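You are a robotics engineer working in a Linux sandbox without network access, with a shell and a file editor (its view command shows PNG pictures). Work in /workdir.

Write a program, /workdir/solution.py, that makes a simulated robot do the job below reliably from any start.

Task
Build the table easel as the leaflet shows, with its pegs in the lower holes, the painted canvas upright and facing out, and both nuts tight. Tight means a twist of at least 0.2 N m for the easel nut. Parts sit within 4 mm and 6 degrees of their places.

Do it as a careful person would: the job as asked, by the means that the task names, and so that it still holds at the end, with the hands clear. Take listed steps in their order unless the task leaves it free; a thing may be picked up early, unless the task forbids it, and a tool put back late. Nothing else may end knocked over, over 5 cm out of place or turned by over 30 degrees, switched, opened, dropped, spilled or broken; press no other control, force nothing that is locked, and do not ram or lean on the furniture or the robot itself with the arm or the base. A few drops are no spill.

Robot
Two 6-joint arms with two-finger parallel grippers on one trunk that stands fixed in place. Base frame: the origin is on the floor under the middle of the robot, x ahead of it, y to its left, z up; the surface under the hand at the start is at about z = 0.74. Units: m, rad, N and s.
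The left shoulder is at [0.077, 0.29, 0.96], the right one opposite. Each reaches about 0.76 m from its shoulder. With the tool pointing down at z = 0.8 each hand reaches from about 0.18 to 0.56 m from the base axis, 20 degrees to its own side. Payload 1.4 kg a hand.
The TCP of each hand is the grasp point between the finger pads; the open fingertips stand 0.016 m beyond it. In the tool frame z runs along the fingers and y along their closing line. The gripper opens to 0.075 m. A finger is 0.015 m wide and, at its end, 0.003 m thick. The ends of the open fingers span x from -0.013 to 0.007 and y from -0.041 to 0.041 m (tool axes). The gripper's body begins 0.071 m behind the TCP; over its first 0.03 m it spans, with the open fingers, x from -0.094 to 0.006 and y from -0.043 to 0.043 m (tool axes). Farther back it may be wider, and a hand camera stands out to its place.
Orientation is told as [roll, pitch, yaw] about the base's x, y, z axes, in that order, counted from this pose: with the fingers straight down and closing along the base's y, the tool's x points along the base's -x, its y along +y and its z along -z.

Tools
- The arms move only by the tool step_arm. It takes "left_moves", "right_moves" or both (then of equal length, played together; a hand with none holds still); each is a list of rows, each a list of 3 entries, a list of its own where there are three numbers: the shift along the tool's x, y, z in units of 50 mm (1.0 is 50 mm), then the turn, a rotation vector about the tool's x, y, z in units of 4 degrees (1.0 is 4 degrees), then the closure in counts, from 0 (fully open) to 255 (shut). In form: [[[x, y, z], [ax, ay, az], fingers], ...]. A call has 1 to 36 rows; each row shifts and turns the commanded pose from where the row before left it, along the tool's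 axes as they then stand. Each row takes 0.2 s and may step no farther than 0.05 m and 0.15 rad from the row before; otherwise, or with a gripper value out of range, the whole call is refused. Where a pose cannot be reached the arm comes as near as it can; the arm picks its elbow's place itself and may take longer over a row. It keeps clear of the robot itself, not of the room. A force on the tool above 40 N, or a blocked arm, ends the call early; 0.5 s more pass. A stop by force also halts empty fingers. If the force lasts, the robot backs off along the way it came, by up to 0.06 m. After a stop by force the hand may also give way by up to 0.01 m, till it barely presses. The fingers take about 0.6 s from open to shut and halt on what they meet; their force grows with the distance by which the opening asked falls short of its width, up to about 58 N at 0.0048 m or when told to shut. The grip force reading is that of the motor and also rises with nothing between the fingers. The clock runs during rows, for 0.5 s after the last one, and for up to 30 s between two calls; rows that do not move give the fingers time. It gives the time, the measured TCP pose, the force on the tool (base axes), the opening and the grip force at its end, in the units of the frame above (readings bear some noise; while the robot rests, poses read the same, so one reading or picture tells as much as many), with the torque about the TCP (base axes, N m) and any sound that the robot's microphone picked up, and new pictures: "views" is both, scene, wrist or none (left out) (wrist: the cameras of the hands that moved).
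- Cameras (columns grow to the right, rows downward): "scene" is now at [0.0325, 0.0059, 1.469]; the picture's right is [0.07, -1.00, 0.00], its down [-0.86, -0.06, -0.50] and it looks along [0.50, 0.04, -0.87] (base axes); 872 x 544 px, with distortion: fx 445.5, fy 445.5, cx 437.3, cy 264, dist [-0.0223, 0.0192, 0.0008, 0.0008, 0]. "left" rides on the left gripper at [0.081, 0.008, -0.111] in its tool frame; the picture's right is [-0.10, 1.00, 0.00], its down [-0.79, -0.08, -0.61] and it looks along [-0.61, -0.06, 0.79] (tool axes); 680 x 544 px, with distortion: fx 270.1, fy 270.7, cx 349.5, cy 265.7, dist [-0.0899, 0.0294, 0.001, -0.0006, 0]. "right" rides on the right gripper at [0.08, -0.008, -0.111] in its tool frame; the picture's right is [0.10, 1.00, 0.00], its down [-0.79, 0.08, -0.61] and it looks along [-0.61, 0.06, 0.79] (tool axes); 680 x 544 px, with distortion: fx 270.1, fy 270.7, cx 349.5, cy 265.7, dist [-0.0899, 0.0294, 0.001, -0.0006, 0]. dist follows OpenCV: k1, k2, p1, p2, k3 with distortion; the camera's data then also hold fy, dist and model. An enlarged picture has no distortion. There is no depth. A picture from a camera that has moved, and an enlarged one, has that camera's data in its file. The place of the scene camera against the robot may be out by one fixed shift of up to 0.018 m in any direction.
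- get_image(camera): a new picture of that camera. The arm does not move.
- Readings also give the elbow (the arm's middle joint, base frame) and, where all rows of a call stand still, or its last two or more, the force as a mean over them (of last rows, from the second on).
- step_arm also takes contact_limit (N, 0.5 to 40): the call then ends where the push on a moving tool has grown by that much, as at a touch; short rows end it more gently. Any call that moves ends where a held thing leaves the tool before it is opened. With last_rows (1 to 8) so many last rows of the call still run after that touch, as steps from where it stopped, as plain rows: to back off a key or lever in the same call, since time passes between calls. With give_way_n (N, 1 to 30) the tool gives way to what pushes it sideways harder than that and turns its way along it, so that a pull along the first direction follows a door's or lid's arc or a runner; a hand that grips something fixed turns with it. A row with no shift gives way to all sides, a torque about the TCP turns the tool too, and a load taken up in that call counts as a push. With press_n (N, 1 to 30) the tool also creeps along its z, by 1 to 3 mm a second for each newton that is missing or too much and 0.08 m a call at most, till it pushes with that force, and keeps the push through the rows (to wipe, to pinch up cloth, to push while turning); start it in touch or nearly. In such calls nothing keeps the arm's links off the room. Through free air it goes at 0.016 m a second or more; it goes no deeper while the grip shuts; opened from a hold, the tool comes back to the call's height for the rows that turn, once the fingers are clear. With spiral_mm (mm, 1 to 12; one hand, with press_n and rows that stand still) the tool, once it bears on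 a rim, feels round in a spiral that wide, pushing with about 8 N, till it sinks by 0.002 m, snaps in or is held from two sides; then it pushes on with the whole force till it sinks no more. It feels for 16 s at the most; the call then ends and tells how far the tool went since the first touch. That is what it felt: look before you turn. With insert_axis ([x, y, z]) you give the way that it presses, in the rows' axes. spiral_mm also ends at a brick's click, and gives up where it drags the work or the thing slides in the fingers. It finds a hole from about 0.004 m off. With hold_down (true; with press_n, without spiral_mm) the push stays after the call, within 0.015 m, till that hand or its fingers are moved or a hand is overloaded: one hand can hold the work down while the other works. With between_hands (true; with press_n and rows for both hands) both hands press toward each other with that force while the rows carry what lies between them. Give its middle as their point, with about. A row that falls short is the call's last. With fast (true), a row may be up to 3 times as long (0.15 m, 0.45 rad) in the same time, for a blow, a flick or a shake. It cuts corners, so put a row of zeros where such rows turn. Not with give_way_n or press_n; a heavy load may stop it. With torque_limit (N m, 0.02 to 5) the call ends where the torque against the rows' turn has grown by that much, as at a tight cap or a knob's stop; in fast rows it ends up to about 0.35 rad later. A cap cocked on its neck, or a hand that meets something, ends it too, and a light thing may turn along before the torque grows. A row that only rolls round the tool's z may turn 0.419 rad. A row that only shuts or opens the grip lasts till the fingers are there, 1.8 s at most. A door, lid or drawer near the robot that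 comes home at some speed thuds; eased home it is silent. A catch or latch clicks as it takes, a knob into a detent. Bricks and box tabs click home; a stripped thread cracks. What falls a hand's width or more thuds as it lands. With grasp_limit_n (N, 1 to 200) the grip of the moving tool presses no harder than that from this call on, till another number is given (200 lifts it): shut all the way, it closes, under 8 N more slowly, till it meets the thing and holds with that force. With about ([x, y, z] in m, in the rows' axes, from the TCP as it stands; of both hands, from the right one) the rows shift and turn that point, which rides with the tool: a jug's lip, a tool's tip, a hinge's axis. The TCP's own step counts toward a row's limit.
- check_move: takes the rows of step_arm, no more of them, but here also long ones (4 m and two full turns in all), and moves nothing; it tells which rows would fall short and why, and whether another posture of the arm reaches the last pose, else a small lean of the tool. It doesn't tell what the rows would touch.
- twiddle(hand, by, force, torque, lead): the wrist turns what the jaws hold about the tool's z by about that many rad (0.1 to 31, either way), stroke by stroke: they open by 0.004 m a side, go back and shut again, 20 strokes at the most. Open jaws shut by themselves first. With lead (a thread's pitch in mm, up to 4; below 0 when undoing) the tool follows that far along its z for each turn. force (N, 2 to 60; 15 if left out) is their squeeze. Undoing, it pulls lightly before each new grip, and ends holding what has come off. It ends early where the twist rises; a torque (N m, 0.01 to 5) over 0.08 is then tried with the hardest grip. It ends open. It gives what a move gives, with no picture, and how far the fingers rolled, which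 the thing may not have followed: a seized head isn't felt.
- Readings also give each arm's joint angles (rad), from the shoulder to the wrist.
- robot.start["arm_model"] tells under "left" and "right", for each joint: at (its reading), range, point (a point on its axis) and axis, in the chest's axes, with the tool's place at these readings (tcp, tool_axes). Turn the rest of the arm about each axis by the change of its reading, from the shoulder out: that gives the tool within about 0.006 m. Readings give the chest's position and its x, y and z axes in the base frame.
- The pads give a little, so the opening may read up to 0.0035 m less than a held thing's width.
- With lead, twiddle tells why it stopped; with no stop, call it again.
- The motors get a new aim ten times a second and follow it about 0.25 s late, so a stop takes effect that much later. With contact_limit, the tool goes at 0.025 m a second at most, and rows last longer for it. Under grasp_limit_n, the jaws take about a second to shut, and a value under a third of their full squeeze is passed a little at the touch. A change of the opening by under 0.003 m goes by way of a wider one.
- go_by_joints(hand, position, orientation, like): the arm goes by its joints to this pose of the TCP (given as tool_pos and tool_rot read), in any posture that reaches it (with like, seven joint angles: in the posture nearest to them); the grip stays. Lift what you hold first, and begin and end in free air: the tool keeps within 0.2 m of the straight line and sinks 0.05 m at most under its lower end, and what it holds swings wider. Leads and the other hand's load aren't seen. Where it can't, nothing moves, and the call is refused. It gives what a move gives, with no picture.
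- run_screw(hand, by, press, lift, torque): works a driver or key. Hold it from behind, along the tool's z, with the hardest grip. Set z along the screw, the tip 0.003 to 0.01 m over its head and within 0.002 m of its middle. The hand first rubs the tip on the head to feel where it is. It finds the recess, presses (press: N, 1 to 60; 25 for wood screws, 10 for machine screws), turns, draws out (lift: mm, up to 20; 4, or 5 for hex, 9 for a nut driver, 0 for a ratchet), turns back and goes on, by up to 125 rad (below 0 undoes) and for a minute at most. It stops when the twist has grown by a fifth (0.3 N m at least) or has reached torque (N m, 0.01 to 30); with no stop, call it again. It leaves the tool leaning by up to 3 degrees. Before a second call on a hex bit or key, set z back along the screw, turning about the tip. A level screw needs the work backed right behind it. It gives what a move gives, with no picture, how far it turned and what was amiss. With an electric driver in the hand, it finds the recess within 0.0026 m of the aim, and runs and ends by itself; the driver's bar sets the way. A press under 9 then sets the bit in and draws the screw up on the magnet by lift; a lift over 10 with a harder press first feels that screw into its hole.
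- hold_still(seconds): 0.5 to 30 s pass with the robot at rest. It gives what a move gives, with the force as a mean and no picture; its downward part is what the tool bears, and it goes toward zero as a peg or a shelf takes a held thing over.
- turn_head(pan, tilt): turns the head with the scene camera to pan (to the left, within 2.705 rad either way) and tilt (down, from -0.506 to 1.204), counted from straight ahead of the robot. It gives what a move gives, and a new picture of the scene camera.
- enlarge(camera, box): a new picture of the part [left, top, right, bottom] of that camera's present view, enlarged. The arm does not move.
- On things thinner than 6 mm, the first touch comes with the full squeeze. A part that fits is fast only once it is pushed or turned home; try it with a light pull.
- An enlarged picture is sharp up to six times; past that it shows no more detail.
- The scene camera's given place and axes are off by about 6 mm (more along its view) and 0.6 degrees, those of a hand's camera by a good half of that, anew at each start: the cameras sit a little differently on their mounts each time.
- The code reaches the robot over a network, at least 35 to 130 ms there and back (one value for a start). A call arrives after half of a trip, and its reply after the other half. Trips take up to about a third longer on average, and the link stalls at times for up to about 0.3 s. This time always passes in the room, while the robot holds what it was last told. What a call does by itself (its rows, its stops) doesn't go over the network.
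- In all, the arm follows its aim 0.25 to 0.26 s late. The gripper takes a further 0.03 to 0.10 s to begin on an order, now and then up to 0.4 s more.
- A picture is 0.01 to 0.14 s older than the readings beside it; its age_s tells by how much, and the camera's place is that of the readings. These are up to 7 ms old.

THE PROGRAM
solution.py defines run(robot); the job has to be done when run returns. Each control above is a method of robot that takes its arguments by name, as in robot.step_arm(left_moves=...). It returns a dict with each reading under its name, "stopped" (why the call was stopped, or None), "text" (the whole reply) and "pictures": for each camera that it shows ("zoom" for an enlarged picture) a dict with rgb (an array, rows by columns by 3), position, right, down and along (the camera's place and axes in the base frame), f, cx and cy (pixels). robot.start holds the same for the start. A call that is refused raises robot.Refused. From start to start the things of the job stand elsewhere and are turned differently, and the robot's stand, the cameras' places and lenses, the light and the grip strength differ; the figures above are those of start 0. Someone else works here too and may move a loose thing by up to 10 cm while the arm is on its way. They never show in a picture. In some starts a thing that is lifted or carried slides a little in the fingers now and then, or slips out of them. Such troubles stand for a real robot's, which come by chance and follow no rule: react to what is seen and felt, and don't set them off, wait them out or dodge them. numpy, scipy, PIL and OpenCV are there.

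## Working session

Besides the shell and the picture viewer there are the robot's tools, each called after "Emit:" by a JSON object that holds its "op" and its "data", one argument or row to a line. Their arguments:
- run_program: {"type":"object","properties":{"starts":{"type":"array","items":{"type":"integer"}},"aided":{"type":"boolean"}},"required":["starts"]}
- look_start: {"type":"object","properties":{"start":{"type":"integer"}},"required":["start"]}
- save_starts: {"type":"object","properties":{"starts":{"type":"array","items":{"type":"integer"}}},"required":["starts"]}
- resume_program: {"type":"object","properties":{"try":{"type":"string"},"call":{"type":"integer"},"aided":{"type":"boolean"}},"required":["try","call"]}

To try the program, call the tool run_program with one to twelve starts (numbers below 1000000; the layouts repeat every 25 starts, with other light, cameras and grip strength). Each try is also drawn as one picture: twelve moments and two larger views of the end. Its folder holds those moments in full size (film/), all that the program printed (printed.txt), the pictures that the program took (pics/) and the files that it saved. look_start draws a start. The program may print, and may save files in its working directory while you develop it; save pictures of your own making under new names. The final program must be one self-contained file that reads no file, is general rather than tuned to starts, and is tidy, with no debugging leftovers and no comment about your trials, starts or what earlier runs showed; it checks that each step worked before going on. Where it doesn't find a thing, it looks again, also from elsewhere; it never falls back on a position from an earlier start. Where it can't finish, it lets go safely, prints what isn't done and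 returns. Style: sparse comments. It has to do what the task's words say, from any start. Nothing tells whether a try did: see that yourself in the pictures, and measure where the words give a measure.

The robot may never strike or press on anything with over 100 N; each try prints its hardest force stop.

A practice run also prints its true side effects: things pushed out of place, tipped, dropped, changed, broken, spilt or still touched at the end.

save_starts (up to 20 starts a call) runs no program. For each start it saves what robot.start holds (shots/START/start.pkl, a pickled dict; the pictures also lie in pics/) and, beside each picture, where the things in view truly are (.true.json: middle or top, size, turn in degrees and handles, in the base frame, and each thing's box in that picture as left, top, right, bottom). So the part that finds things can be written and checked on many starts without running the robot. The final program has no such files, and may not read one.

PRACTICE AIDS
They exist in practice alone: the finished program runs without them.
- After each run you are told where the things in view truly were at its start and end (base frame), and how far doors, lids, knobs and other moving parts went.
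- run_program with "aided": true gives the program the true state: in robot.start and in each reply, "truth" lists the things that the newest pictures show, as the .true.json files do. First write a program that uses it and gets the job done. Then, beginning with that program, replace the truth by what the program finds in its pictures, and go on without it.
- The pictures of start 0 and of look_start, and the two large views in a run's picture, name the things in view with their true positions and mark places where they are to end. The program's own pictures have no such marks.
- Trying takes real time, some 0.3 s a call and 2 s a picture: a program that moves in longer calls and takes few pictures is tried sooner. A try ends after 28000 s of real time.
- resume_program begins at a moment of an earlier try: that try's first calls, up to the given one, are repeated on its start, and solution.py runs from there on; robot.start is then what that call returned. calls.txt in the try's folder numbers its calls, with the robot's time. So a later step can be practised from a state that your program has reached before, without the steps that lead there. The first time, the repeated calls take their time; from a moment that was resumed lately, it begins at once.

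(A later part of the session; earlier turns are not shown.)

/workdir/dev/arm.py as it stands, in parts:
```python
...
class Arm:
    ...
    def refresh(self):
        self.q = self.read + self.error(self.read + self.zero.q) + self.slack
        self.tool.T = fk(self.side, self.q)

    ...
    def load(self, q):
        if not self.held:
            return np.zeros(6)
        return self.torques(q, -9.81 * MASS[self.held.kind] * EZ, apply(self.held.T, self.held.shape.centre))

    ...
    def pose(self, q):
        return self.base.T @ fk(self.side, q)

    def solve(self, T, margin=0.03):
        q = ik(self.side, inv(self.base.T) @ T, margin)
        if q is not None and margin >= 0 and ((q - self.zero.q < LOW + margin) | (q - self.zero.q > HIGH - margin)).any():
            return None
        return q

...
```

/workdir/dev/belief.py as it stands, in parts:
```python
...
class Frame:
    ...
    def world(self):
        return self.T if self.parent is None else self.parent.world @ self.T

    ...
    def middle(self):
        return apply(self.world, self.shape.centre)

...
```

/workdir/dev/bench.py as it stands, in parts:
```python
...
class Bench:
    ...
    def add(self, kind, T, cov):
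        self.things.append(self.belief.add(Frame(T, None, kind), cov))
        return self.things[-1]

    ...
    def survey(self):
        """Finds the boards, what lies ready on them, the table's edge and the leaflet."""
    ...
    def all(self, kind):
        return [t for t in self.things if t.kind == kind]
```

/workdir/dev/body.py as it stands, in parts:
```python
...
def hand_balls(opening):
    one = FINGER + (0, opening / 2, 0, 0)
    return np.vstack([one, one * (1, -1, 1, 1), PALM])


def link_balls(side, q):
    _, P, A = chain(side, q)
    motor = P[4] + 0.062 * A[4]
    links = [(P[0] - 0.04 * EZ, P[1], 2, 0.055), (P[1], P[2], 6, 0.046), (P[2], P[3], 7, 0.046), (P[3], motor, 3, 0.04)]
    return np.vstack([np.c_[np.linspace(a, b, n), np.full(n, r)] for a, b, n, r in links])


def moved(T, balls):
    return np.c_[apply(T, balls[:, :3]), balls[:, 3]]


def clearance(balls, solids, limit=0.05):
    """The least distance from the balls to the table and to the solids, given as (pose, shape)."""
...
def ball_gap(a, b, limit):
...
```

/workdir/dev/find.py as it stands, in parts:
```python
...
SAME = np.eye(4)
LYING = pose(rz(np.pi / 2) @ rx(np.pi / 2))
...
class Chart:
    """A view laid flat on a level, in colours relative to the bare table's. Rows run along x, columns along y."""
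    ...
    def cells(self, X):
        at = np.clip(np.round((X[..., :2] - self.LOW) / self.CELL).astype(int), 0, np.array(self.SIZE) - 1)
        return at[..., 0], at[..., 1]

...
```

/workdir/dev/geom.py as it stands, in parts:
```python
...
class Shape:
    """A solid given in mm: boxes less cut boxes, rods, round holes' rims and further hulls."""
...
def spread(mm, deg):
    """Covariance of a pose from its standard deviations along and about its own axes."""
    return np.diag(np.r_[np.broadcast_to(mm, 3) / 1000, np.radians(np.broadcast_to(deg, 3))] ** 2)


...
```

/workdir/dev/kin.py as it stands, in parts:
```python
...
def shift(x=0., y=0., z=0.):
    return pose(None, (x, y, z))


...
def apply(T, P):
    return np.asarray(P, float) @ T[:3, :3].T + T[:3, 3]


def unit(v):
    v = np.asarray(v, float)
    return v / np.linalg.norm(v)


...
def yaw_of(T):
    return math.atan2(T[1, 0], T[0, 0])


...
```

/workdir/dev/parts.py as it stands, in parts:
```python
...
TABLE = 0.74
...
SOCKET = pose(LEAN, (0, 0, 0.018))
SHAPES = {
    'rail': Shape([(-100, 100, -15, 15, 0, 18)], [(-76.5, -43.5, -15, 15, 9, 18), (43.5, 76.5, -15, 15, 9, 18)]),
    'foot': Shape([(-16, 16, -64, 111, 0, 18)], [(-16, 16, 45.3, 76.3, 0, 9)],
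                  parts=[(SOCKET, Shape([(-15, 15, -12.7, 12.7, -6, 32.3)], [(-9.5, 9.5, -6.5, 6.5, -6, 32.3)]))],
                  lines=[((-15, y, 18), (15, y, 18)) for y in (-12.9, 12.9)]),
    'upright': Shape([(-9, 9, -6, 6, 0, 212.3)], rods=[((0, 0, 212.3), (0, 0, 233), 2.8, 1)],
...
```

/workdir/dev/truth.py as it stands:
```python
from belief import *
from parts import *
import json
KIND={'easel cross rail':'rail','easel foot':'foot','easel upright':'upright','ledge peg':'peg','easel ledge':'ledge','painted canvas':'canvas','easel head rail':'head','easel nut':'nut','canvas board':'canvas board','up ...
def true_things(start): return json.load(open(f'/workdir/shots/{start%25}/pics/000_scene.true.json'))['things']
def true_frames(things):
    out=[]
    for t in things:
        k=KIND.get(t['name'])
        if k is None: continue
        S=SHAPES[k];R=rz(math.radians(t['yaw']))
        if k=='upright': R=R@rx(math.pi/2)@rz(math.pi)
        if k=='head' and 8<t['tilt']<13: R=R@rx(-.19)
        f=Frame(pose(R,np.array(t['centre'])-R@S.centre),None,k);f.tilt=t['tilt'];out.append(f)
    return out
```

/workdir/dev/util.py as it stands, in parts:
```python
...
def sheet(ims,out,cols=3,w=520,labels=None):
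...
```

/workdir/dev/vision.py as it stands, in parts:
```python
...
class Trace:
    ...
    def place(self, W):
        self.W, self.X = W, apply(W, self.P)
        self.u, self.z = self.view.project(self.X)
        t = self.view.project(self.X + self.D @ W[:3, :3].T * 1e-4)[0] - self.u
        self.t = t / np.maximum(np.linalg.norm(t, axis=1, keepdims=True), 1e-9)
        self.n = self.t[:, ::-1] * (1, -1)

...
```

View /workdir/start0/pics/000_scene.png

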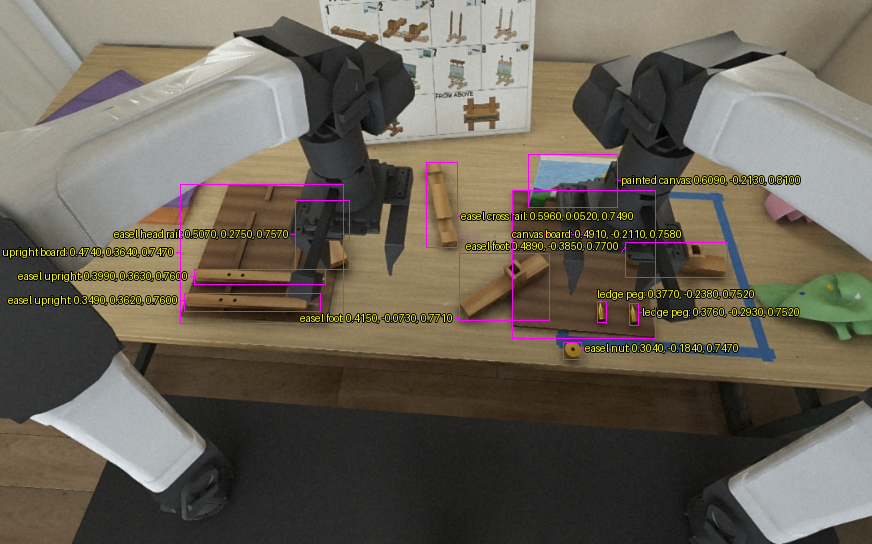

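```bash
cd /workdir; ls pics runs/002_start1/pics runs/003_start1/pics runs/004_start1/pics | head -80; cat /tmp/s.py; cat shots/0/pics/000_scene.true.json | head -c 2500
```

```text
pics:
all.png
s1.png
s2.png

runs/002_start1/pics:
000_left.json
000_left.png
000_right.json
000_right.png
000_scene.json
000_scene.png

runs/003_start1/pics:
000_left.json
000_left.png
000_right.json
000_right.png
000_scene.json
000_scene.png
001_scene.json
001_scene.png
002_scene.json
002_scene.png
003_zoom.json
003_zoom.png
004_zoom.json
004_zoom.png
005_zoom.json
005_zoom.png
006_zoom.json
006_zoom.png
007_zoom.json
007_zoom.png
008_zoom.json
008_zoom.png
009_zoom.json
009_zoom.png
010_zoom.json
010_zoom.png
011_zoom.json
011_zoom.png
012_zoom.json
012_zoom.png
013_zoom.json
013_zoom.png
014_zoom.json
014_zoom.png

runs/004_start1/pics:
000_left.json
000_left.png
000_right.json
000_right.png
000_scene.json
000_scene.png
import sys;sys.path.insert(0,'/workdir/dev')
from body import *
D=math.radians
def mm(x=0,y=0,z=0): return shift(x/1e3,y/1e3,z/1e3)
FOOT=[mm(x,-60.8) for x in(-60,60)];UP=[f@SOCKET for f in FOOT];MID=mm(0,-60.8)@SOCKET
def easel(E,upto):
    S=[(E,SHAPES['rail'])]+[(E@f,SHAPES['foot']) for f in FOOT]
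    if upto>=3:S+=[(E@u,SHAPES['upright']) for u in UP]
    if upto>=4:S+=[(E@u@mm(0,-6,62),SHAPES['peg']) for u in UP]
    if upto>=5:S+=[(E@MID@mm(z=68.5),SHAPES['ledge'])]
    if upto>=6:S+=[(E@MID@mm(0,-13,81.1),SHAPES['canvas'])]
    if upto>=7:S+=[(E@MID@mm(z=212.3),SHAPES['head'])]
    return S
def grasp(p,close,down,a,depth=9):
    R=np.array([np.cross(close,down),close,down]).T@ry(D(a));return pose(R,np.array(p)/1e3-R@(-.003,0,depth/1e3))
def marg(s,T):
    q=ik(s,T)
    if q is None: return None,-1
    return q,min((q-LOW).min(),(HIGH-q).min(),(q[2]+1.33)*.5)
def test(s,Ts,w,S):
    m=1;Q=[]
    for T in Ts:
        q,k=marg(s,T);m=min(m,k);Q.append(q)
        if m<0: return -1
    for T,q in zip(Ts,Q):
        if clearance(np.vstack([moved(T,hand_balls(w)),link_balls(s,q)]),S)<0.003: return -1
    return m
def best(c):
    c=max(c,key=lambda x:x[0],default=(-1,));return '   -      ' if c[0]<0 else f'{c[0]:.2f}{c[1]:6s}'
L={1:'L',-1:'R'}
def study(edge,yc,psi):
    R=rz(D(psi));P=apply(pose(R),np.array([[x,y,0] for x in(-76,76) for y in(-115,40)])/1e3)
    E=pose(R,(edge-P[:,0].min(),yc-(P[:,1].min()+P[:,1].max())/2,TABLE));out=[]
    B=[(pose(rz(D(-90)),(edge+.19,yc+.285,TABLE)),SHAPES['upright board']),(pose(rz(D(-90)),(edge+.19,yc-.275,TABLE)),SHAPES['canvas board'])]
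    for k in(0,1):
        S=easel(E,2)+B+([] if k==0 else [])
        out.append(best([(test(1,[E@UP[k]@mm(z=dz)@grasp((0,0,z),c*EX,d*EY,a,6) for dz in(0,45)],.03,S),f'{a},{z}') for z in(100,140) for c in(1,-1) for d in(1,-1) for a in(-30,-15,0,15,30)]))
    for k in(0,1):
        S=easel(E,3)+B
        out.append(best([(test(-1,[E@UP[k]@mm(0,-6+dy,62)@pose(ry(D(r)))@grasp((0,-16,0),-EX,-EZ,a,10) for dy in(-3,-25)],.02,S),f'{a},{r}') for a in(-25,-35,-45) for r in range(-80,81,20)]))
    S=easel(E,4)+B
    out.append(best([(test(s,[E@MID@mm(z=z)@grasp((x,-9.4,7),c*EY,-EZ,a) for z in(68.5,150,245)],.058,S),f'{L[s]}{a},{x}') for s in(1,-1) for x in(-88,88) for c in(1,-1) for a in(-50,-45,-40,40,45,50)]))
    S=easel(E,5)+B
    out.append(best([(test(-1,[E@MID@mm(0,-16-dz/4,81+dz)@grasp((x,0,120),c*EY,-EZ,a) for dz in(0,25)],.024,S),f'{a},{x}') for x in(-84,-30,0,30,84) for c in(1,-1) for a in range(-60,61,15)]))
    S=easel(E,6)+B
    out.append(best([(test(s,[E@MID@mm(z=z)@grasp((x,-8,7),c*EY,-EZ,a) for z in(212,245)],.056,S),f'{L[s]}{a},{x}') for s in(1,-1) for x in(-30,0,30) for c in(1,-1) for a in(-45,-30,-15,0,15,30,45)]))
    S=easel(E,7)+B
    for k in(0,1):
        c=[]
        for s in(1,-1):
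            for a in(-45,-35,-25,-15,0,15,25,35):
                ok=[test(s,[E@UP[k]@mm(z=225)@pose(rz(D(t)))@grasp((0,0,3.5+7*abs(math.sin(D(a)))+4*math.cos(D(a))),EY,-EZ,a,12)],.036,S)>.05 for t in range(0,360,10)]*2
                n=max(len(r) for r in ''.join('x' if o else ' ' for o in ok).split(' '));c.append((min(n-1,12)/10-abs(a)/1e3,f'{L[s]}{a}'))
        out.append(best(c))
    print(f'{psi:4d}',' '.join(out),flush=True)
print('psi  up0 up1 peg0 peg1 ledge canvas head nut0 nut1')
for edge,yc in ((float(sys.argv[1]),.04),):
    for psi in list(range(-150,-60,15))+[0,15,30]:study(edge,yc,psi)
{"time_s": 0.0, "things": [{"name": "easel cross rail", "centre": [0.596, 0.052, 0.749], "size": [0.2, 0.03, 0.018], "yaw": 14.0, "tilt": 0, "foot_top_z": [0.74, 0.758], "box": [426, 162, 457, 247]}, {"name": "easel foot", "centre": [0.489, -0.385, 0.77], "size": [0.032, 0.175, 0.052], "yaw": -3.0, "tilt": 2, "foot_top_z": [0.74, 0.799], "box": [625, 242, 727, 277]}, {"name": "easel upright", "centre": [0.349, 0.362, 0.76], "size": [0.018, 0.012, 0.233], "yaw": 1.0, "tilt": 90, "foot_top_z": [0.754, 0.766], "box": [184, 293, 320, 311]}, {"name": "ledge peg", "centre": [0.377, -0.238, 0.752], "size": [0.013, 0.013, 0.036], "yaw": -91.0, "tilt": 90, "foot_top_z": [0.746, 0.759], "box": [597, 301, 606, 322]}, {"name": "easel foot", "centre": [0.415, -0.073, 0.771], "size": [0.032, 0.175, 0.052], "yaw": 37.0, "tilt": 4, "foot_top_z": [0.74, 0.802], "box": [459, 253, 549, 320]}, {"name": "easel upright", "centre": [0.399, 0.363, 0.76], "size": [0.018, 0.012, 0.233], "yaw": 1.0, "tilt": 90, "foot_top_z": [0.754, 0.766], "box": [194, 269, 325, 284]}, {"name": "ledge peg", "centre": [0.376, -0.293, 0.752], "size": [0.013, 0.013, 0.036], "yaw": -91.0, "tilt": 90, "foot_top_z": [0.746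, 0.759], "box": [629, 303, 638, 325]}, {"name": "easel ledge", "centre": [0.661, 0.233, 0.75], "size": [0.2, 0.046, 0.021], "yaw": 89.0, "tilt": 0, "foot_top_z": [0.74, 0.761]}, {"name": "painted canvas", "centre": [0.609, -0.213, 0.81], "size": [0.18, 0.014, 0.129], "yaw": -91.0, "tilt": 0, "foot_top_z": [0.746, 0.875], "box": [528, 154, 617, 207]}, {"name": "easel head rail", "centre": [0.507, 0.275, 0.757], "size": [0.17, 0.044, 0.021], "yaw": 32.0, "tilt": 1, "foot_top_z": [0.746, 0.768], "box": [295, 200, 349, 269]}, {"name": "easel nut", "centre": [0.579, -0.338, 0.75], "size": [0.026, 0.026, 0.014], "yaw": -72.0, "tilt": 41, "foot_top_z": [0.735, 0.766]}, {"name": "easel nut", "centre": [0.304, -0.184, 0.747], "size": [0.026, 0.026, 0.014], "yaw": 134.0, "tilt": 0, "foot_top_z": [0.74, 0.754], "box": [563, 342, 581, 359]}, {"name": "canvas board", "centre": [0.491, -0.211, 0.758], "size": [0.24, 0.3, 0.036], "yaw": -91.0, "tilt": 0, "foot_top_z": [0.74, 0.776], "box": [512, 190, 655, 338]}, {"name": "upright board", "centre": [0.474, 0.364, 0.747], "size": [0.26, 0.3, 0.015], "yaw": -89.0, "tilt": 0, "foot_top_z": [0.74, 0.755], "box": [180, 184, 343, 323]}]}
```

```bash
cd /workdir; export OMP_NUM_THREADS=1 OPENBLAS_NUM_THREADS=1; cat > /tmp/v.py <<'E'
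import sys;sys.path.insert(0,'/workdir/dev')
from bench import *
from util import *
ims=[]
for n in (0,3,4,6,7,8,9,10,11):
    S=pickle.load(open(f'runs/011_start{n}/survey.pkl','rb'))
    ims.append(S[0]['rgb'][90:440,110:770])
sheet(ims,'pics/s2.png',3,640,[0,3,4,6,7,8,9,10,11])
E
python /tmp/v.py
```

```text
(no output)
```

View /workdir/pics/s2.png

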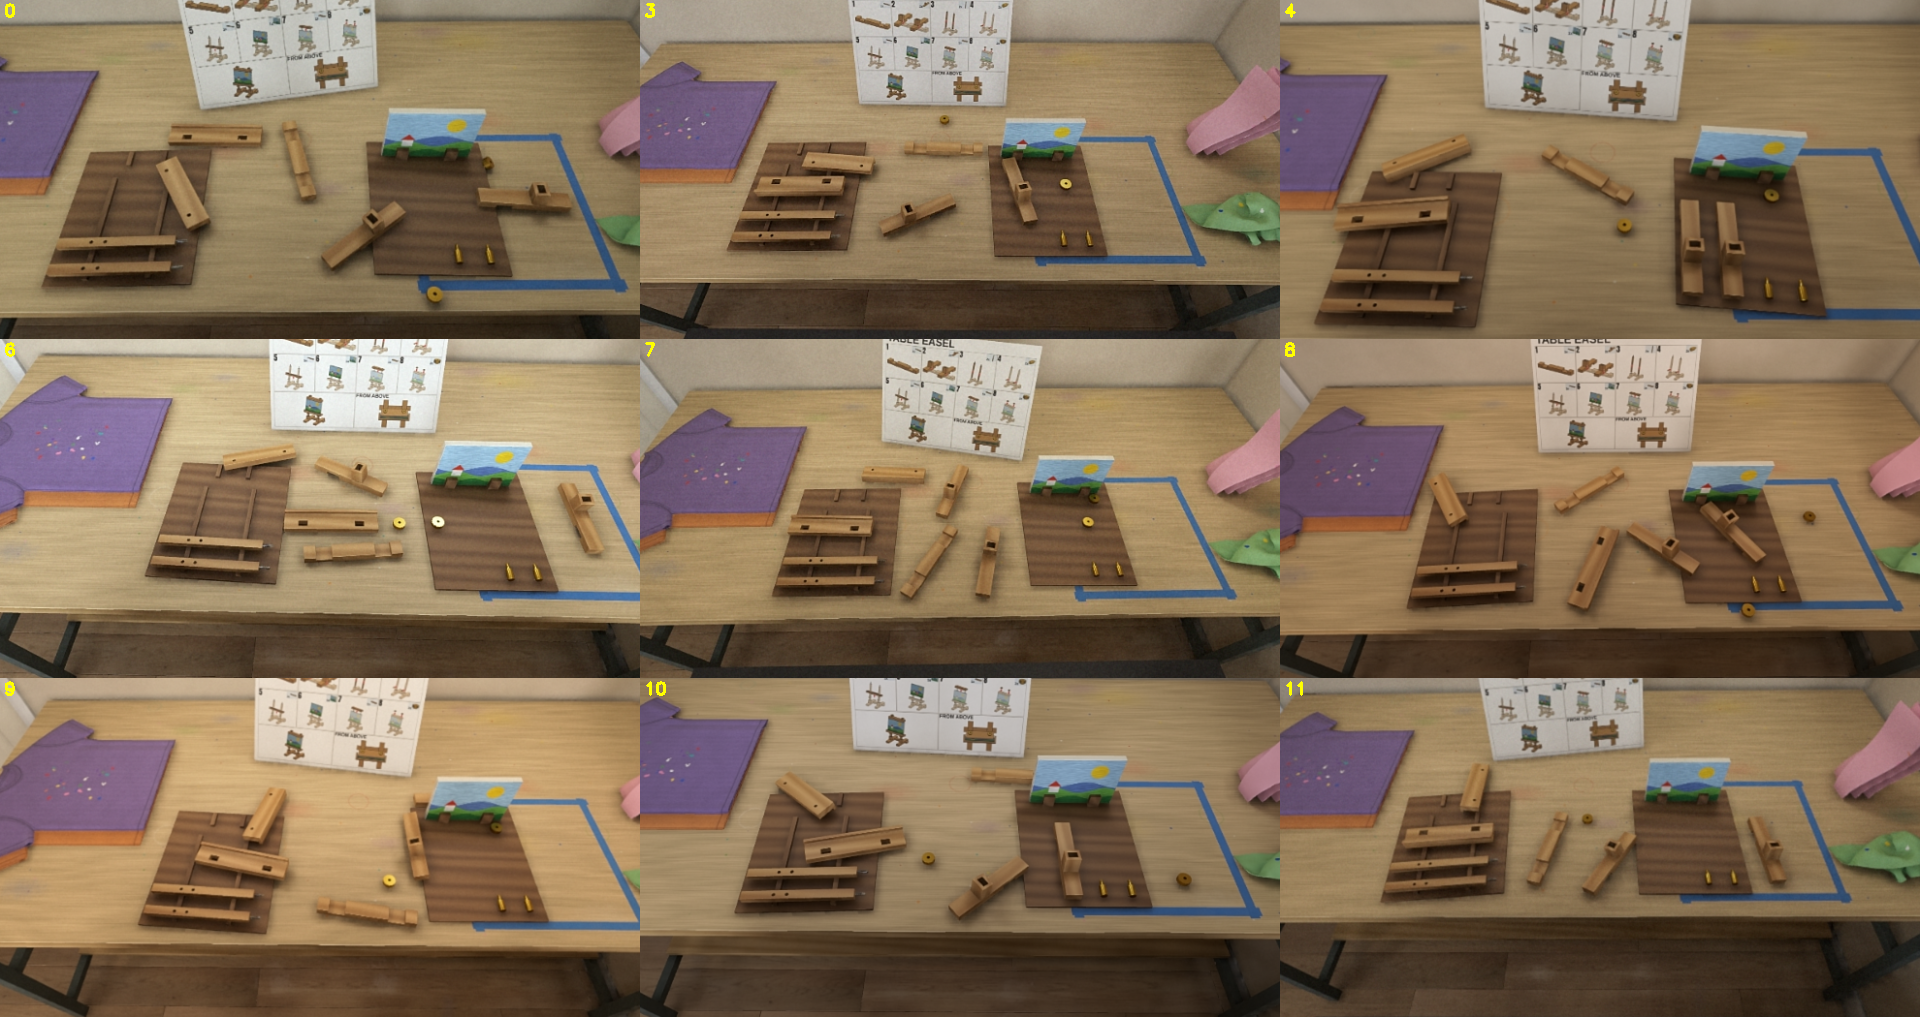

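```bash
cd /workdir; cat > /tmp/v.py <<'E'
import sys;sys.path.insert(0,'/workdir/dev')
from util import *
F=sorted(glob.glob('runs/003_start1/pics/*_zoom.png'))
sheet(F[:12],'pics/s2.png',4,480,[f[-12:-9] for f in F])
E
python /tmp/v.py
```

```text
(no output)
```

View /workdir/pics/s2.png

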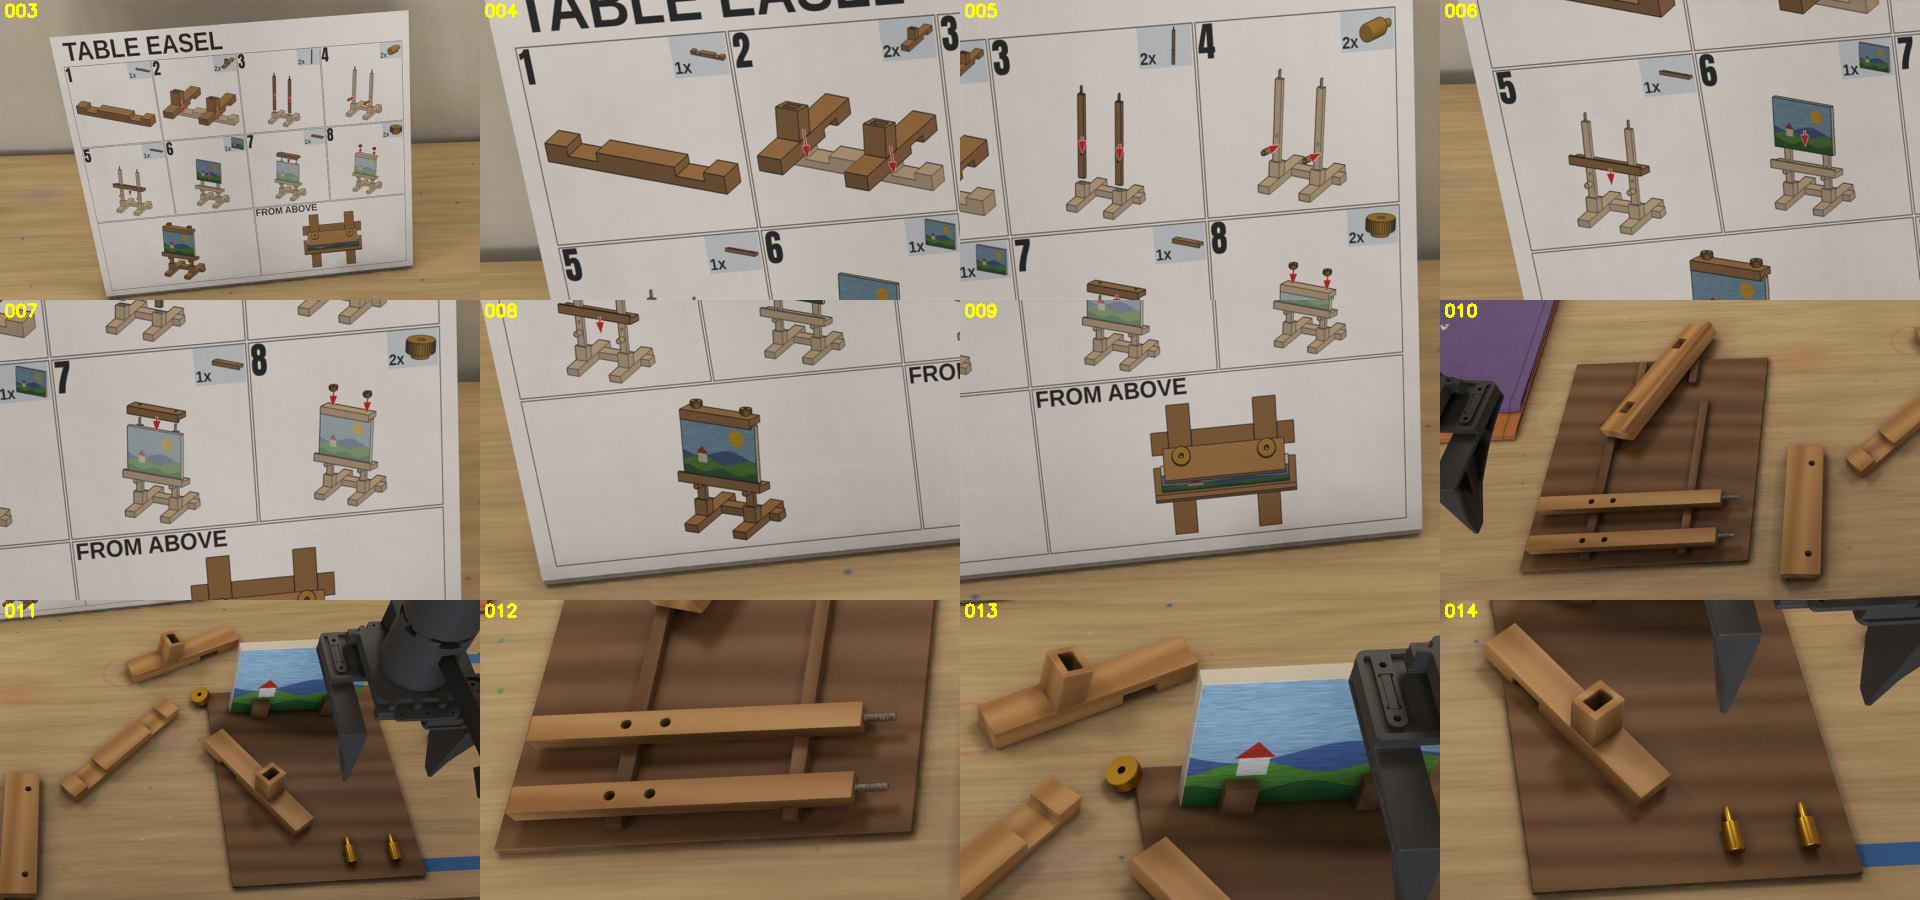

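```bash
cd /workdir/dev; cat > plan.py <<'E'
from bench import *

LEVER = np.array([0.55, 0.55, 0.45, 0.3, 0.24, 0.16])
PADDING = np.r_[np.tile((0.016 - FINGER[:, 2]) * 0.035, 2), np.full(len(PALM), 0.004)]
NEVER = math.inf


class Grasp:
    """A tool pose T in a part's frame that has the point (mm) between the pads, depth mm along the fingers."""

    def __init__(self, point, close, down, tilt, width, cost=0., depth=16., spare=14.):
        R = np.array([np.cross(close, down), close, down]).T @ ry(math.radians(tilt))
        self.T = pose(R, np.array(point) / 1000 - R @ (-0.003, 0, depth / 1000))
        self.width, self.open, self.cost = width / 1000, (width + spare) / 1000, cost + (tilt / 60) ** 2


def from_above(spots, close, width, low, tilts=(0, 15, 30, 40, 50, 60)):
    return [Grasp((x, y, low + 7 * abs(math.sin(math.radians(a)))), c * close, -EZ, a, width, cost)
            for x, y, cost in spots for c in (1, -1) for a in sorted({s * a for a in tilts for s in (1, -1)})]


def both_sides(spots, y=0.):
    return list(dict.fromkeys((s * x, y, cost) for x, cost in spots for s in (1, -1)))


GRASPS = {
    'rail': from_above(both_sides([(0, 0), (28, 0.2), (88, 0.8)]), EY, 30, 4),
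    'foot': from_above([(0, 30, 0), (0, -30, 0.8), (0, -52, 1.2), (0, 96, 0.6)], EX, 32, 4),
    'ledge': from_above(both_sides([(0, 0), (30, 0.2), (60, 0.5), (80, 0.7), (89, 0.8)], -9.4), EY, 46, 2.5),
    'head': from_above(both_sides([(0, 0), (25, 0.2), (50, 0.5), (74, 0.9)], -8), EY, 44, 2.5),
    'nut': [g for a in np.arange(0, 3.1, np.pi / 12) for g in from_above([(0, 0, 0)], rz(a) @ EY, 26, 3.5, (0, 12, 24, 36))],
    'upright': [Grasp((0, 0, z), c * EX, d * EY, a, 18, abs(z - 95) / 100, 7) for z in (75, 95, 120, 145) for c in (1, -1) for d in (1, -1)
                for a in range(-40, 41, 10)],
    'peg': [Grasp((0, -15, 0), c * ry(r) @ EX, ry(r) @ -EZ, a, 13, 0, 12.5, 11) for c in (1, -1) for r in np.radians(np.arange(0, 360, 15))
            for a in (-45, -35, -25, 25, 35, 45)],
    'canvas': [Grasp((x, 0, 116), c * EY, -EZ, a, 14, abs(x) / 100, 8, 10) for x in (-82, -30, 0, 30, 82) for c in (1, -1)
               for a in range(-75, 76, 15)],
}


class Room:
    """What an arm has to keep clear of: solids and, if given, the other arm's balls."""

    def __init__(self, arm, solids, other=None):
        self.arm, self.solids, self.other = arm, list(solids), other

    def gap(self, q, opening, load=None, limit=0.04):
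        """The least distance of the arm, and of the balls that it carries, from the room and from itself."""
        T, hand = self.arm.pose(q), hand_balls(opening)
        hand[:, 3] += PADDING
        hand = moved(T, hand if load is None else np.vstack([hand, load]))
        links = moved(self.arm.base.T, link_balls(self.arm.side, q)) + (0, 0, 0, 0.006)
        balls = np.vstack([hand, links])
        least = ball_gap(hand, links[:12], clearance(balls, self.solids, limit))
        return least if self.other is None else ball_gap(balls, self.other, least + 0.008) - 0.008

    def cost(self, T, opening, load=None, least=0.0012):
        """How awkward a tool pose is."""
        q = self.arm.solve(T, 0.035)
        if q is None:
            return NEVER
        gap = self.gap(q, opening, load, 0.004)
        if gap < least:
            return NEVER
        margin = min((q - LOW).min(), (HIGH - q).min(), (q[2] + 1.33) * 0.4)
        return 0.04 / margin + max(0, 0.003 - gap) * 300

    def way_out(self, T, opening, load=None, far=0.045, ways=None):
        """A pose that the tool can back off to in a straight line, or None."""
        for way in ways or (unit(EZ - T[:3, 2]), EZ, -T[:3, 2], unit(0.4 * EZ - T[:3, 2] * (1, 1, 0))):
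            if all(self.cost(shift(*way * far * k) @ T, opening, load, least) < NEVER for k, least in ((1, 0.0035), (0.6, 0.001), (0.3, 0.001))):
                return shift(*way * far) @ T
        return None

    def route(self, start, goal, opening, load=None):
        """Joint angles that lead from start to goal with room to spare, or None."""
        ends = [(q, self.gap(q, opening, load)) for q in (start, goal)]

        def spare(q):
            need = min([0.028] + [g - max(0.001, 0.3 * g) + 0.12 * np.abs(q - end) @ LEVER for end, g in ends])
            return self.gap(q, opening, load, 0.07) - need

        def free(a, b):
            length, at = np.abs(b - a) @ LEVER, 0.
            while at < length:
                room = spare(a + (b - a) * at / length)
                if room < 0:
                    return False
                at += max(room, 0.004) + 0.004
            return True

        if free(start, goal):
            return [start, goal]
        rng = np.random.default_rng(0)
        trees = [[(start, None)], [(goal, None)]]
        low, high = np.maximum(LOW + 0.1, (-1.7, -0.9, -1.2, -2.6, -9, -9)), np.minimum(HIGH - 0.1, (1.7, 1.2, 9, 9, 9, 9))
        for k in range(500):
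            grown, other = trees[k % 2], trees[1 - k % 2]
            aim = grown[rng.integers(len(grown))][0] + rng.normal(0, 0.25, 6) + (0, -0.25, 0, 0, 0, 0) if k % 6 < 4 else rng.uniform(low, high)
            aim = np.clip(aim, np.minimum(low, grown[0][0]), np.maximum(high, grown[0][0]))
            near = min(grown, key=lambda n: np.abs(n[0] - aim) @ LEVER)
            aim = near[0] + (aim - near[0]) * min(1, 0.3 / (np.abs(aim - near[0]) @ LEVER + 1e-9))
            if spare(aim) < 0 or not free(near[0], aim):
                continue
            grown.append((aim, near))
            meet = min(other, key=lambda n: np.abs(n[0] - aim) @ LEVER)
            if free(aim, meet[0]):
                halves = [[], []]
                for half, node in ((halves[k % 2], grown[-1]), (halves[1 - k % 2], meet)):
                    while node:
                        half.append(node[0])
                        node = node[1]
                return self.shortened(halves[0][::-1] + halves[1], free)
        return None

    @staticmethod
    def shortened(path, free):
        for _ in range(3):
            dense = [q for a, b in zip(path, path[1:]) for q in (a, (2 * a + b) / 3, (a + 2 * b) / 3)] + path[-1:]
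            path, k = dense[:1], 0
            while k < len(dense) - 1:
                k = next((j for j in range(len(dense) - 1, k + 1, -1) if free(dense[k], dense[j])), k + 1)
                path.append(dense[k])
            path = path[::-1]
        return path[::-1]


def carried(kind, T):
    """The balls of a part that the tool holds at T in the part's frame."""
    return moved(inv(T), SKIN[kind])


FEET = [mm(x, -60.8) for x in (-60, 60)]
UPRIGHTS = [foot @ SOCKET for foot in FEET]
MIDDLE = mm(0, -60.8) @ SOCKET
HALF_TURN = pose(rz(np.pi))


class Slot:
    """A part's place T in the easel's frame, and the shifts (mm, in its own axes) by which it comes there."""

    def __init__(self, kind, T, *shifts, turns=(SAME,)):
        self.kind, self.T, self.shifts, self.turns, self.part = kind, T, [mm(*s) for s in shifts], turns, None

    def cost(self, room, easel, T, opening):
        """How awkward it is to put the part in with the tool at T in its frame."""
        W = easel @ self.T
        if any(room.arm.solve(W @ s @ T, 0.035) is None for s in self.shifts + [SAME]):
            return NEVER
        room = Room(room.arm, room.solids + [(W, SHAPES[self.kind])], room.other)
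        cost = room.cost(W @ T, opening)
        if cost == NEVER or room.way_out(W @ T, opening, far=0.03) is None:
            return NEVER
        room.solids.pop()
        return max([cost] + [room.cost(W @ s @ T, opening - 0.008) for s in self.shifts])


def easel_slots():
    either = (SAME, HALF_TURN)
    return ([Slot('rail', SAME, (0, 0, 30), turns=either)] + [Slot('foot', T, (0, 0, 36), (0, 0, 18)) for T in FEET[::-1]]
            + [Slot('upright', T, (0, 0, 50), (0, 0, 25), turns=either) for T in UPRIGHTS[::-1]]
            + [Slot('peg', T @ mm(0, -6, 62), (0, -28, 0), (0, -14, 0)) for T in UPRIGHTS[::-1]]
            + [Slot('ledge', MIDDLE @ mm(z=68.5), *[(0, 0, z) for z in (176, 150, 120, 90, 60, 30)]),
               Slot('canvas', MIDDLE @ mm(0, -13, 81.1), (0, -16, 24), (0, -6, 12)), Slot('head', MIDDLE @ mm(z=212.3), (0, 0, 36), (0, 0, 18))]
            + [Slot('nut', T @ mm(z=224.8), (0, 0, 20)) for T in UPRIGHTS[::-1]])


SITE = Shape([(-118, 118, -143, 68, 0, 60)])
RESTING = {'head': mm(z=2.6) @ pose(rx(-0.2)), 'peg': mm(z=6.5), 'upright': mm(z=6) @ LYING}


class Planner(Bench):
    """Chooses the easel's site, grasps, and places to put things down."""

    def __init__(self, robot):
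        super().__init__(robot)
        self.slots, self.site = easel_slots(), None

    @property
    def easel(self):
        return self.slots[0].part.world if self.slots[0].part else self.site

    def solids(self, but=()):
        return [t.solid for t in self.things if t not in but] + self.fixtures

    def room(self, arm, but=()):
        return Room(arm, self.solids(list(but) + [arm.held]), self.other(arm).balls())

    def loose(self, kind=None):
        built = [s.part for s in self.slots] + self.boards
        return [t for t in self.things if t not in built and kind in (None, t.kind)]

    def built_before(self, slot, easel):
        solids = [(easel @ s.T, SHAPES[s.kind]) for s in self.slots[:self.slots.index(slot)]]
        return solids + [t.solid for t in self.boards + self.loose('canvas') * (slot.kind != 'canvas')] + self.fixtures

    def endings(self, slot, easel):
        """The cost of putting a slot's part in, for each arm and grasp that can."""
        found = {}
        for arm in self.arms:
            room = Room(arm, self.built_before(slot, easel))
            for grasp in GRASPS[slot.kind]:
                cost = min(slot.cost(room, easel, turn @ grasp.T, grasp.open - 0.004) for turn in slot.turns)
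                if cost < NEVER:
                    found[arm, grasp] = cost + grasp.cost
        return found

    def holds(self, kind, W, pairs, but=(), enough=999):
        """The cost of taking a part from W, or of putting it there, for those of the arms and grasps that can."""
        found, around = {}, self.solids(but)
        for arm, grasp in pairs:
            T = W @ grasp.T
            if T[2, 2] > -0.2 or arm.solve(T, 0.035) is None:
                continue
            room = Room(arm, around + [(W, SHAPES[kind])])
            cost = room.cost(T, grasp.open)
            if cost < NEVER and room.way_out(T, grasp.open) is not None and self.lift(Room(arm, around), kind, W, grasp) is not None:
                found[arm, grasp] = cost
                if len(found) >= enough:
                    break
        return found

    @staticmethod
    def lift(room, kind, W, grasp):
        """Where the tool can go with a part that it has gripped at W, or None."""
        T = W @ grasp.T
        ways = (EZ, unit(2 * EZ - T[:3, 2] * (1, 1, 0)), unit(EZ - 2 * T[:3, 2] * (1, 1, 0)))
        for way in ways:
            if all(room.cost(shift(*way * far) @ T, grasp.width, carried(kind, grasp.T), least) < NEVER
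                   for far, least in ((0.035, 0.003), (0.018, -0.002))):
                return shift(*way * 0.035) @ T
        return None

    def places(self, part):
        """Poses at which a part would lie flat and free, outside the site."""
        shape, chart = part.shape, self.table
        X = chart.place(np.indices(Chart.SIZE).transpose(1, 2, 0))

        def cover(T, points):
            mask = np.zeros(Chart.SIZE, np.uint8)
            hull = cv2.convexHull(((apply(T, points)[:, :2] - Chart.LOW) / Chart.CELL)[:, ::-1].astype(np.int32))
            return cv2.fillConvexPoly(mask, hull, 1) > 0

        taken = cover(self.easel, SITE.points)
        for thing in self.things:
            for hull in thing.shape.hulls[thing in self.boards:] if thing is not part else ():
                taken |= cover(thing.world, hull)
        on_boards = [cover(b.world, b.shape.points) for b in self.boards]
        levels = [(TABLE, self.clear & ~on_boards[0] & ~on_boards[1] & (X[..., 0] > self.edge + 0.012))]
        levels += [(TABLE + 0.006, on) for on in on_boards]
        rest = RESTING.get(part.kind, SAME)
        rest = shift(*-apply(rest, shape.centre) * (1, 1, 0)) @ rest
        outline = apply(rest, SKIN[part.kind][::3, :3])
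        grid = np.stack(np.meshgrid(np.arange(0.24, 0.63, 0.015), np.arange(-0.58, 0.5, 0.015), [0]), -1).reshape(-1, 3)
        apart, found = cv2.distanceTransform((~taken).astype(np.uint8), cv2.DIST_L2, 3) * Chart.CELL, []
        for z, level in levels:
            inside = cv2.distanceTransform(level.astype(np.uint8), cv2.DIST_L2, 3) * Chart.CELL
            spots = grid[np.minimum(inside, apart)[chart.cells(grid)] > 0.016]
            for yaw in np.radians(np.arange(0, 1 if part.kind == 'nut' else 360, 15)) if len(spots) else ():
                at = chart.cells(spots[:, None] + outline @ rz(yaw).T)
                room = np.minimum(inside[at].min(1) + 0.004, apart[at].min(1))
                found += [(r, pose(rz(yaw), p + z * EZ) @ rest) for p, r in zip(spots, room) if r > 0.01]
        return found

    def stopover(self, part, starts, endings):
        """The best place to put a part down, with the arm and grasp that take it there, or None."""
        places, rng = self.places(part), np.random.default_rng(1)
        firsts = sorted(starts, key=lambda k: starts[k] + k[1].cost)
        seconds = sorted(endings, key=endings.get)
        best, count = (NEVER, None), 0
        for k in np.argsort([rng.random() - 15 * min(room, 0.03) for room, _ in places])[:700]:
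            room, W = places[k]
            if not any(arm.solve(W @ grasp.T) is not None for arm, grasp in firsts[:40]):
                continue
            onward = self.holds(part.kind, W, seconds[:40], [part], 3)
            there = self.holds(part.kind, W, firsts[:40], [part], 3) if onward else {}
            for pair, cost in there.items():
                cost += starts[pair] + pair[1].cost + min(c + endings[k] for k, c in onward.items()) + 1.5 / len(onward) + 0.008 / room
                cost += np.linalg.norm(W[:3, 3] - part.world[:3, 3])
                best = min(best, (cost, (*pair, W)), key=lambda b: b[0])
            count += bool(there)
            if count >= 12:
                break
        return best[1]

    def pairs(self, kind):
        return [(arm, grasp) for arm in self.arms for grasp in GRASPS[kind]]

    def blockers(self, easel):
        return [t for t in self.loose() if clearance(moved(t.world, SKIN[t.kind]) + (0, 0, 0.01, 0), [(easel, SITE)]) < 0]
E
cat > mock.py <<'E'
from plan import *
from truth import *
import pickle
np.set_printoptions(precision=3,suppress=True,linewidth=170)
class R:
    def __init__(s,n):s.start=pickle.load(open(f'/workdir/shots/{n}/start.pkl','rb'))
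def mock(n,cls=Planner):
    b=cls(R(n))
    for a in b.arms:
        a.base.T=np.eye(4);a.read=ik(a.side,pose(rz(1.22*a.side)@DOWN,(.13,.56*a.side,.98)));a.refresh()
    F=true_frames(true_things(n))
    for k in('upright board','canvas board'):b.boards.append(b.add(k,[f for f in F if f.kind==k][0].T,spread(1,1)))
    for f in F:
        if 'board' not in f.kind:
            T=f.T.copy()
            if f.kind=='peg':T=pose(T[:3,:3],f.middle-T[:3,:3]@f.shape.centre)
            b.add(f.kind,T,spread(1,1))
    b.edge=b.boards[1].T[0,3]-.15-EDGE.get(n,.05)
    b.table=Chart.__new__(Chart);b.table.level=TABLE;X=b.table.place(np.indices(Chart.SIZE).transpose(1,2,0))
    b.clear=(X[...,0]>b.edge)&(X[...,1]<b.boards[0].T[1,3]+.14)&(X[...,1]>b.boards[1].T[1,3]-.33)
    return b
EDGE={}
E
cat > /tmp/p1.py <<'E'
import sys,time;sys.path.insert(0,'/workdir/dev')
from mock import *
for n in range(12):
    b=mock(n);o=[]
    for t in b.loose():
        if t.kind=='canvas':continue
        t0=time.time();h=b.holds(t.kind,t.world,b.pairs(t.kind),[t])
        o.append(f"{t.kind[:3]}{sum(a.side>0 for a,g in h)}/{sum(a.side<0 for a,g in h)}"+('' if h else f'@{t.middle[:2]},{math.degrees(yaw_of(t.T)):.0f}'))
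    print(n,'%.2f %.2f'%(b.boards[1].T[0,3],(b.boards[0].T[1,3]+b.boards[1].T[1,3])/2),*sorted(o))
for n in(0,3,4,6,7,8,9,10,11):
    b=pickle.load(open(f'/tmp/bench{n}.pkl','rb'));print(n,'%.3f'%(b.boards[1].T[0,3]-.15-b.edge),'%.3f'%b.edge,end='; ')
E
cd /workdir; export OMP_NUM_THREADS=1 OPENBLAS_NUM_THREADS=1; time python /tmp/p1.py
```

```text
0 0.49 0.08 foo0/43 foo13/45 hea35/2 led0/0@[0.661 0.233],89 nut0/2 nut27/100 peg0/0@[ 0.376 -0.293],-91 peg0/0@[ 0.377 -0.238],-91 rai11/8 upr44/0 upr45/0
1 0.46 0.04 foo0/0@[ 0.68  -0.095],-158 foo0/18 hea40/29 led28/0 nut0/0@[ 0.595 -0.115],-139 nut0/67 peg0/0@[ 0.344 -0.276],-89 peg0/0@[ 0.345 -0.331],-89 rai13/0 upr48/0 upr49/0
2 0.47 0.02 foo0/9 foo7/12 hea15/0 led37/0 nut0/0@[ 0.683 -0.228],168 nut61/84 peg0/0@[ 0.36  -0.295],-87 peg0/0@[ 0.363 -0.35 ],-87 rai26/20 upr50/1 upr52/0
3 0.48 0.09 foo20/21 foo7/14 hea66/0 led99/0 nut0/0@[0.718 0.041],34 nut0/62 peg0/0@[ 0.367 -0.224],-90 peg0/0@[ 0.367 -0.279],-90 rai0/0@[0.617 0.041],-91 upr42/0 upr44/0
4 0.43 0.04 foo1/21 foo9/21 hea38/0 led112/0 nut0/11 nut63/76 peg0/0@[ 0.309 -0.326],-95 peg0/0@[ 0.313 -0.272],-95 rai0/11 upr48/0 upr49/1
5 0.43 0.03 foo32/18 foo6/20 hea40/8 led27/0 nut0/105 nut75/55 peg0/0@[ 0.317 -0.274],-90 peg0/0@[ 0.317 -0.329],-90 rai27/15 upr48/0 upr50/1Traceback (most recent call last):
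  File "/tmp/p1.py", line 4, in <module>
    b=mock(n);o=[]
  File "/workdir/dev/mock.py", line 12, in mock
    for k in('upright board','canvas board'):b.boards.append(b.add(k,[f for f in F if f.kind==k][0].T,spread(1,1)))
                                                                     ~~~~~~~~~~~~~~~~~~~~~~~~~~~^^^
IndexError: list index out of range

real	0m9.853s
user	0m9.672s
sys	0m0.104s
```

```bash
cd /workdir/dev; python - <<'E'
import re
s=open('plan.py').read()
a=s.index("    'peg': [Grasp(");b=s.index("    'canvas': [Grasp(")
s=s[:a]+"    'peg': from_above([(0, -10, 0), (0, -13, 0.2)], EX, 13, -4.5, (25, 35, 45)),\n"+s[b:]
s=s.replace("26, 3.5, (0, 12, 24, 36))","26, 3.5, (0, 12, 24, 36, 48))")
s=s.replace("(0, -28, 0), (0, -14, 0)) for","(0, -28, 0), (0, -14, 0), turns=rolls) for")
s=s.replace("    either = (SAME, HALF_TURN)\n","    either, rolls = (SAME, HALF_TURN), [pose(ry(a)) for a in np.radians(np.arange(-75, 76, 15))]\n")
open('plan.py','w').write(s)
s=open('mock.py').read()
s=s.replace("def mock(n,cls=Planner):\n","""def mock(n,cls=Planner):
    if n>5:
        b=pickle.load(open(f'/tmp/bench{n}.pkl','rb'));b.__class__=cls;b.slots,b.site=easel_slots(),None;return b
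""")
s=s.replace("class R:","class R0:").replace("cls(R(n))","cls(R0(n))").replace("EDGE={}","EDGE={}\nimport __main__\nclass R:pass\n__main__.R=R")
open('mock.py','w').write(s)
E
cd /workdir; export OMP_NUM_THREADS=1 OPENBLAS_NUM_THREADS=1; time python /tmp/p1.py
```

```text
0 0.49 0.08 foo0/43 foo13/45 hea35/2 led0/0@[0.661 0.233],89 nut0/3 nut31/109 peg0/8 peg0/8 rai11/8 upr44/0 upr45/0
1 0.46 0.04 foo0/0@[ 0.68  -0.095],-158 foo0/18 hea40/29 led28/0 nut0/0@[ 0.595 -0.115],-139 nut0/78 peg0/8 peg0/8 rai13/0 upr48/0 upr49/0
2 0.47 0.02 foo0/9 foo7/12 hea15/0 led37/0 nut0/0@[ 0.683 -0.228],168 nut71/96 peg0/8 peg0/8 rai26/20 upr50/1 upr52/0
3 0.48 0.09 foo20/21 foo7/14 hea66/0 led99/0 nut0/0@[0.718 0.041],34 nut0/69 peg0/8 peg0/8 rai0/0@[0.617 0.041],-91 upr42/0 upr44/0
4 0.43 0.04 foo1/21 foo9/21 hea38/0 led112/0 nut0/17 nut73/83 peg0/6 peg0/6 rai0/11 upr48/0 upr49/1
5 0.43 0.03 foo32/18 foo6/20 hea40/8 led27/0 nut0/112 nut83/62 peg0/5 peg0/6 rai27/15 upr48/0 upr50/1
6 0.52 -0.07 foo0/0@[ 0.541 -0.576],89 foo0/5 hea0/0@[0.7   0.139],104 led18/39 nut0/0@[ 0.52  -0.176],3 nut0/14 peg0/8 peg0/8 rai7/26 upr45/4 upr47/1
7 0.50 -0.00 foo6/2 foo8/12 hea0/0@[0.679 0.175],-92 led100/0 nut0/0@[ 0.516 -0.326],-0 nut0/0@[ 0.592 -0.36 ],0 peg0/8 peg0/8 rai0/0@[0.416 0.063],149 upr47/1 upr48/0
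8 0.47 -0.01 foo0/20 foo0/9 hea17/0 led42/68 nut0/0@[ 0.304 -0.305],2 nut0/0@[ 0.534 -0.508],5 peg0/6 peg0/8 rai0/0@[0.625 0.02 ],127 upr44/3 upr47/0
9 0.52 -0.06 foo1/5 hea4/0 led98/13 nut0/0@[ 0.466 -0.154],3 nut0/0@[ 0.604 -0.42 ],0 peg0/8 peg0/8 rai20/31 upr47/1 upr47/5
10 0.57 0.02 foo0/0@[ 0.53  -0.221],-90 foo12/37 hea6/0 led61/0 nut0/0@[ 0.483 -0.446],3 nut0/0@[0.532 0.06 ],3 peg0/6 peg0/6 upr15/0 upr48/0
11 0.59 0.07 foo0/0@[ 0.516 -0.024],56 foo0/16 hea4/0 led34/0 nut0/0@[0.642 0.026],-5 peg0/6 peg0/6 rai0/0@[0.563 0.115],164 upr48/0 upr48/0
0 0.060 0.270; 3 0.049 0.280; 4 0.046 0.232; 6 0.046 0.320; 7 0.070 0.282; 8 0.051 0.270; 9 0.045 0.326; 10 0.048 0.374; 11 0.048 0.388; 
real	0m21.921s
user	0m21.184s
sys	0m0.541s
```

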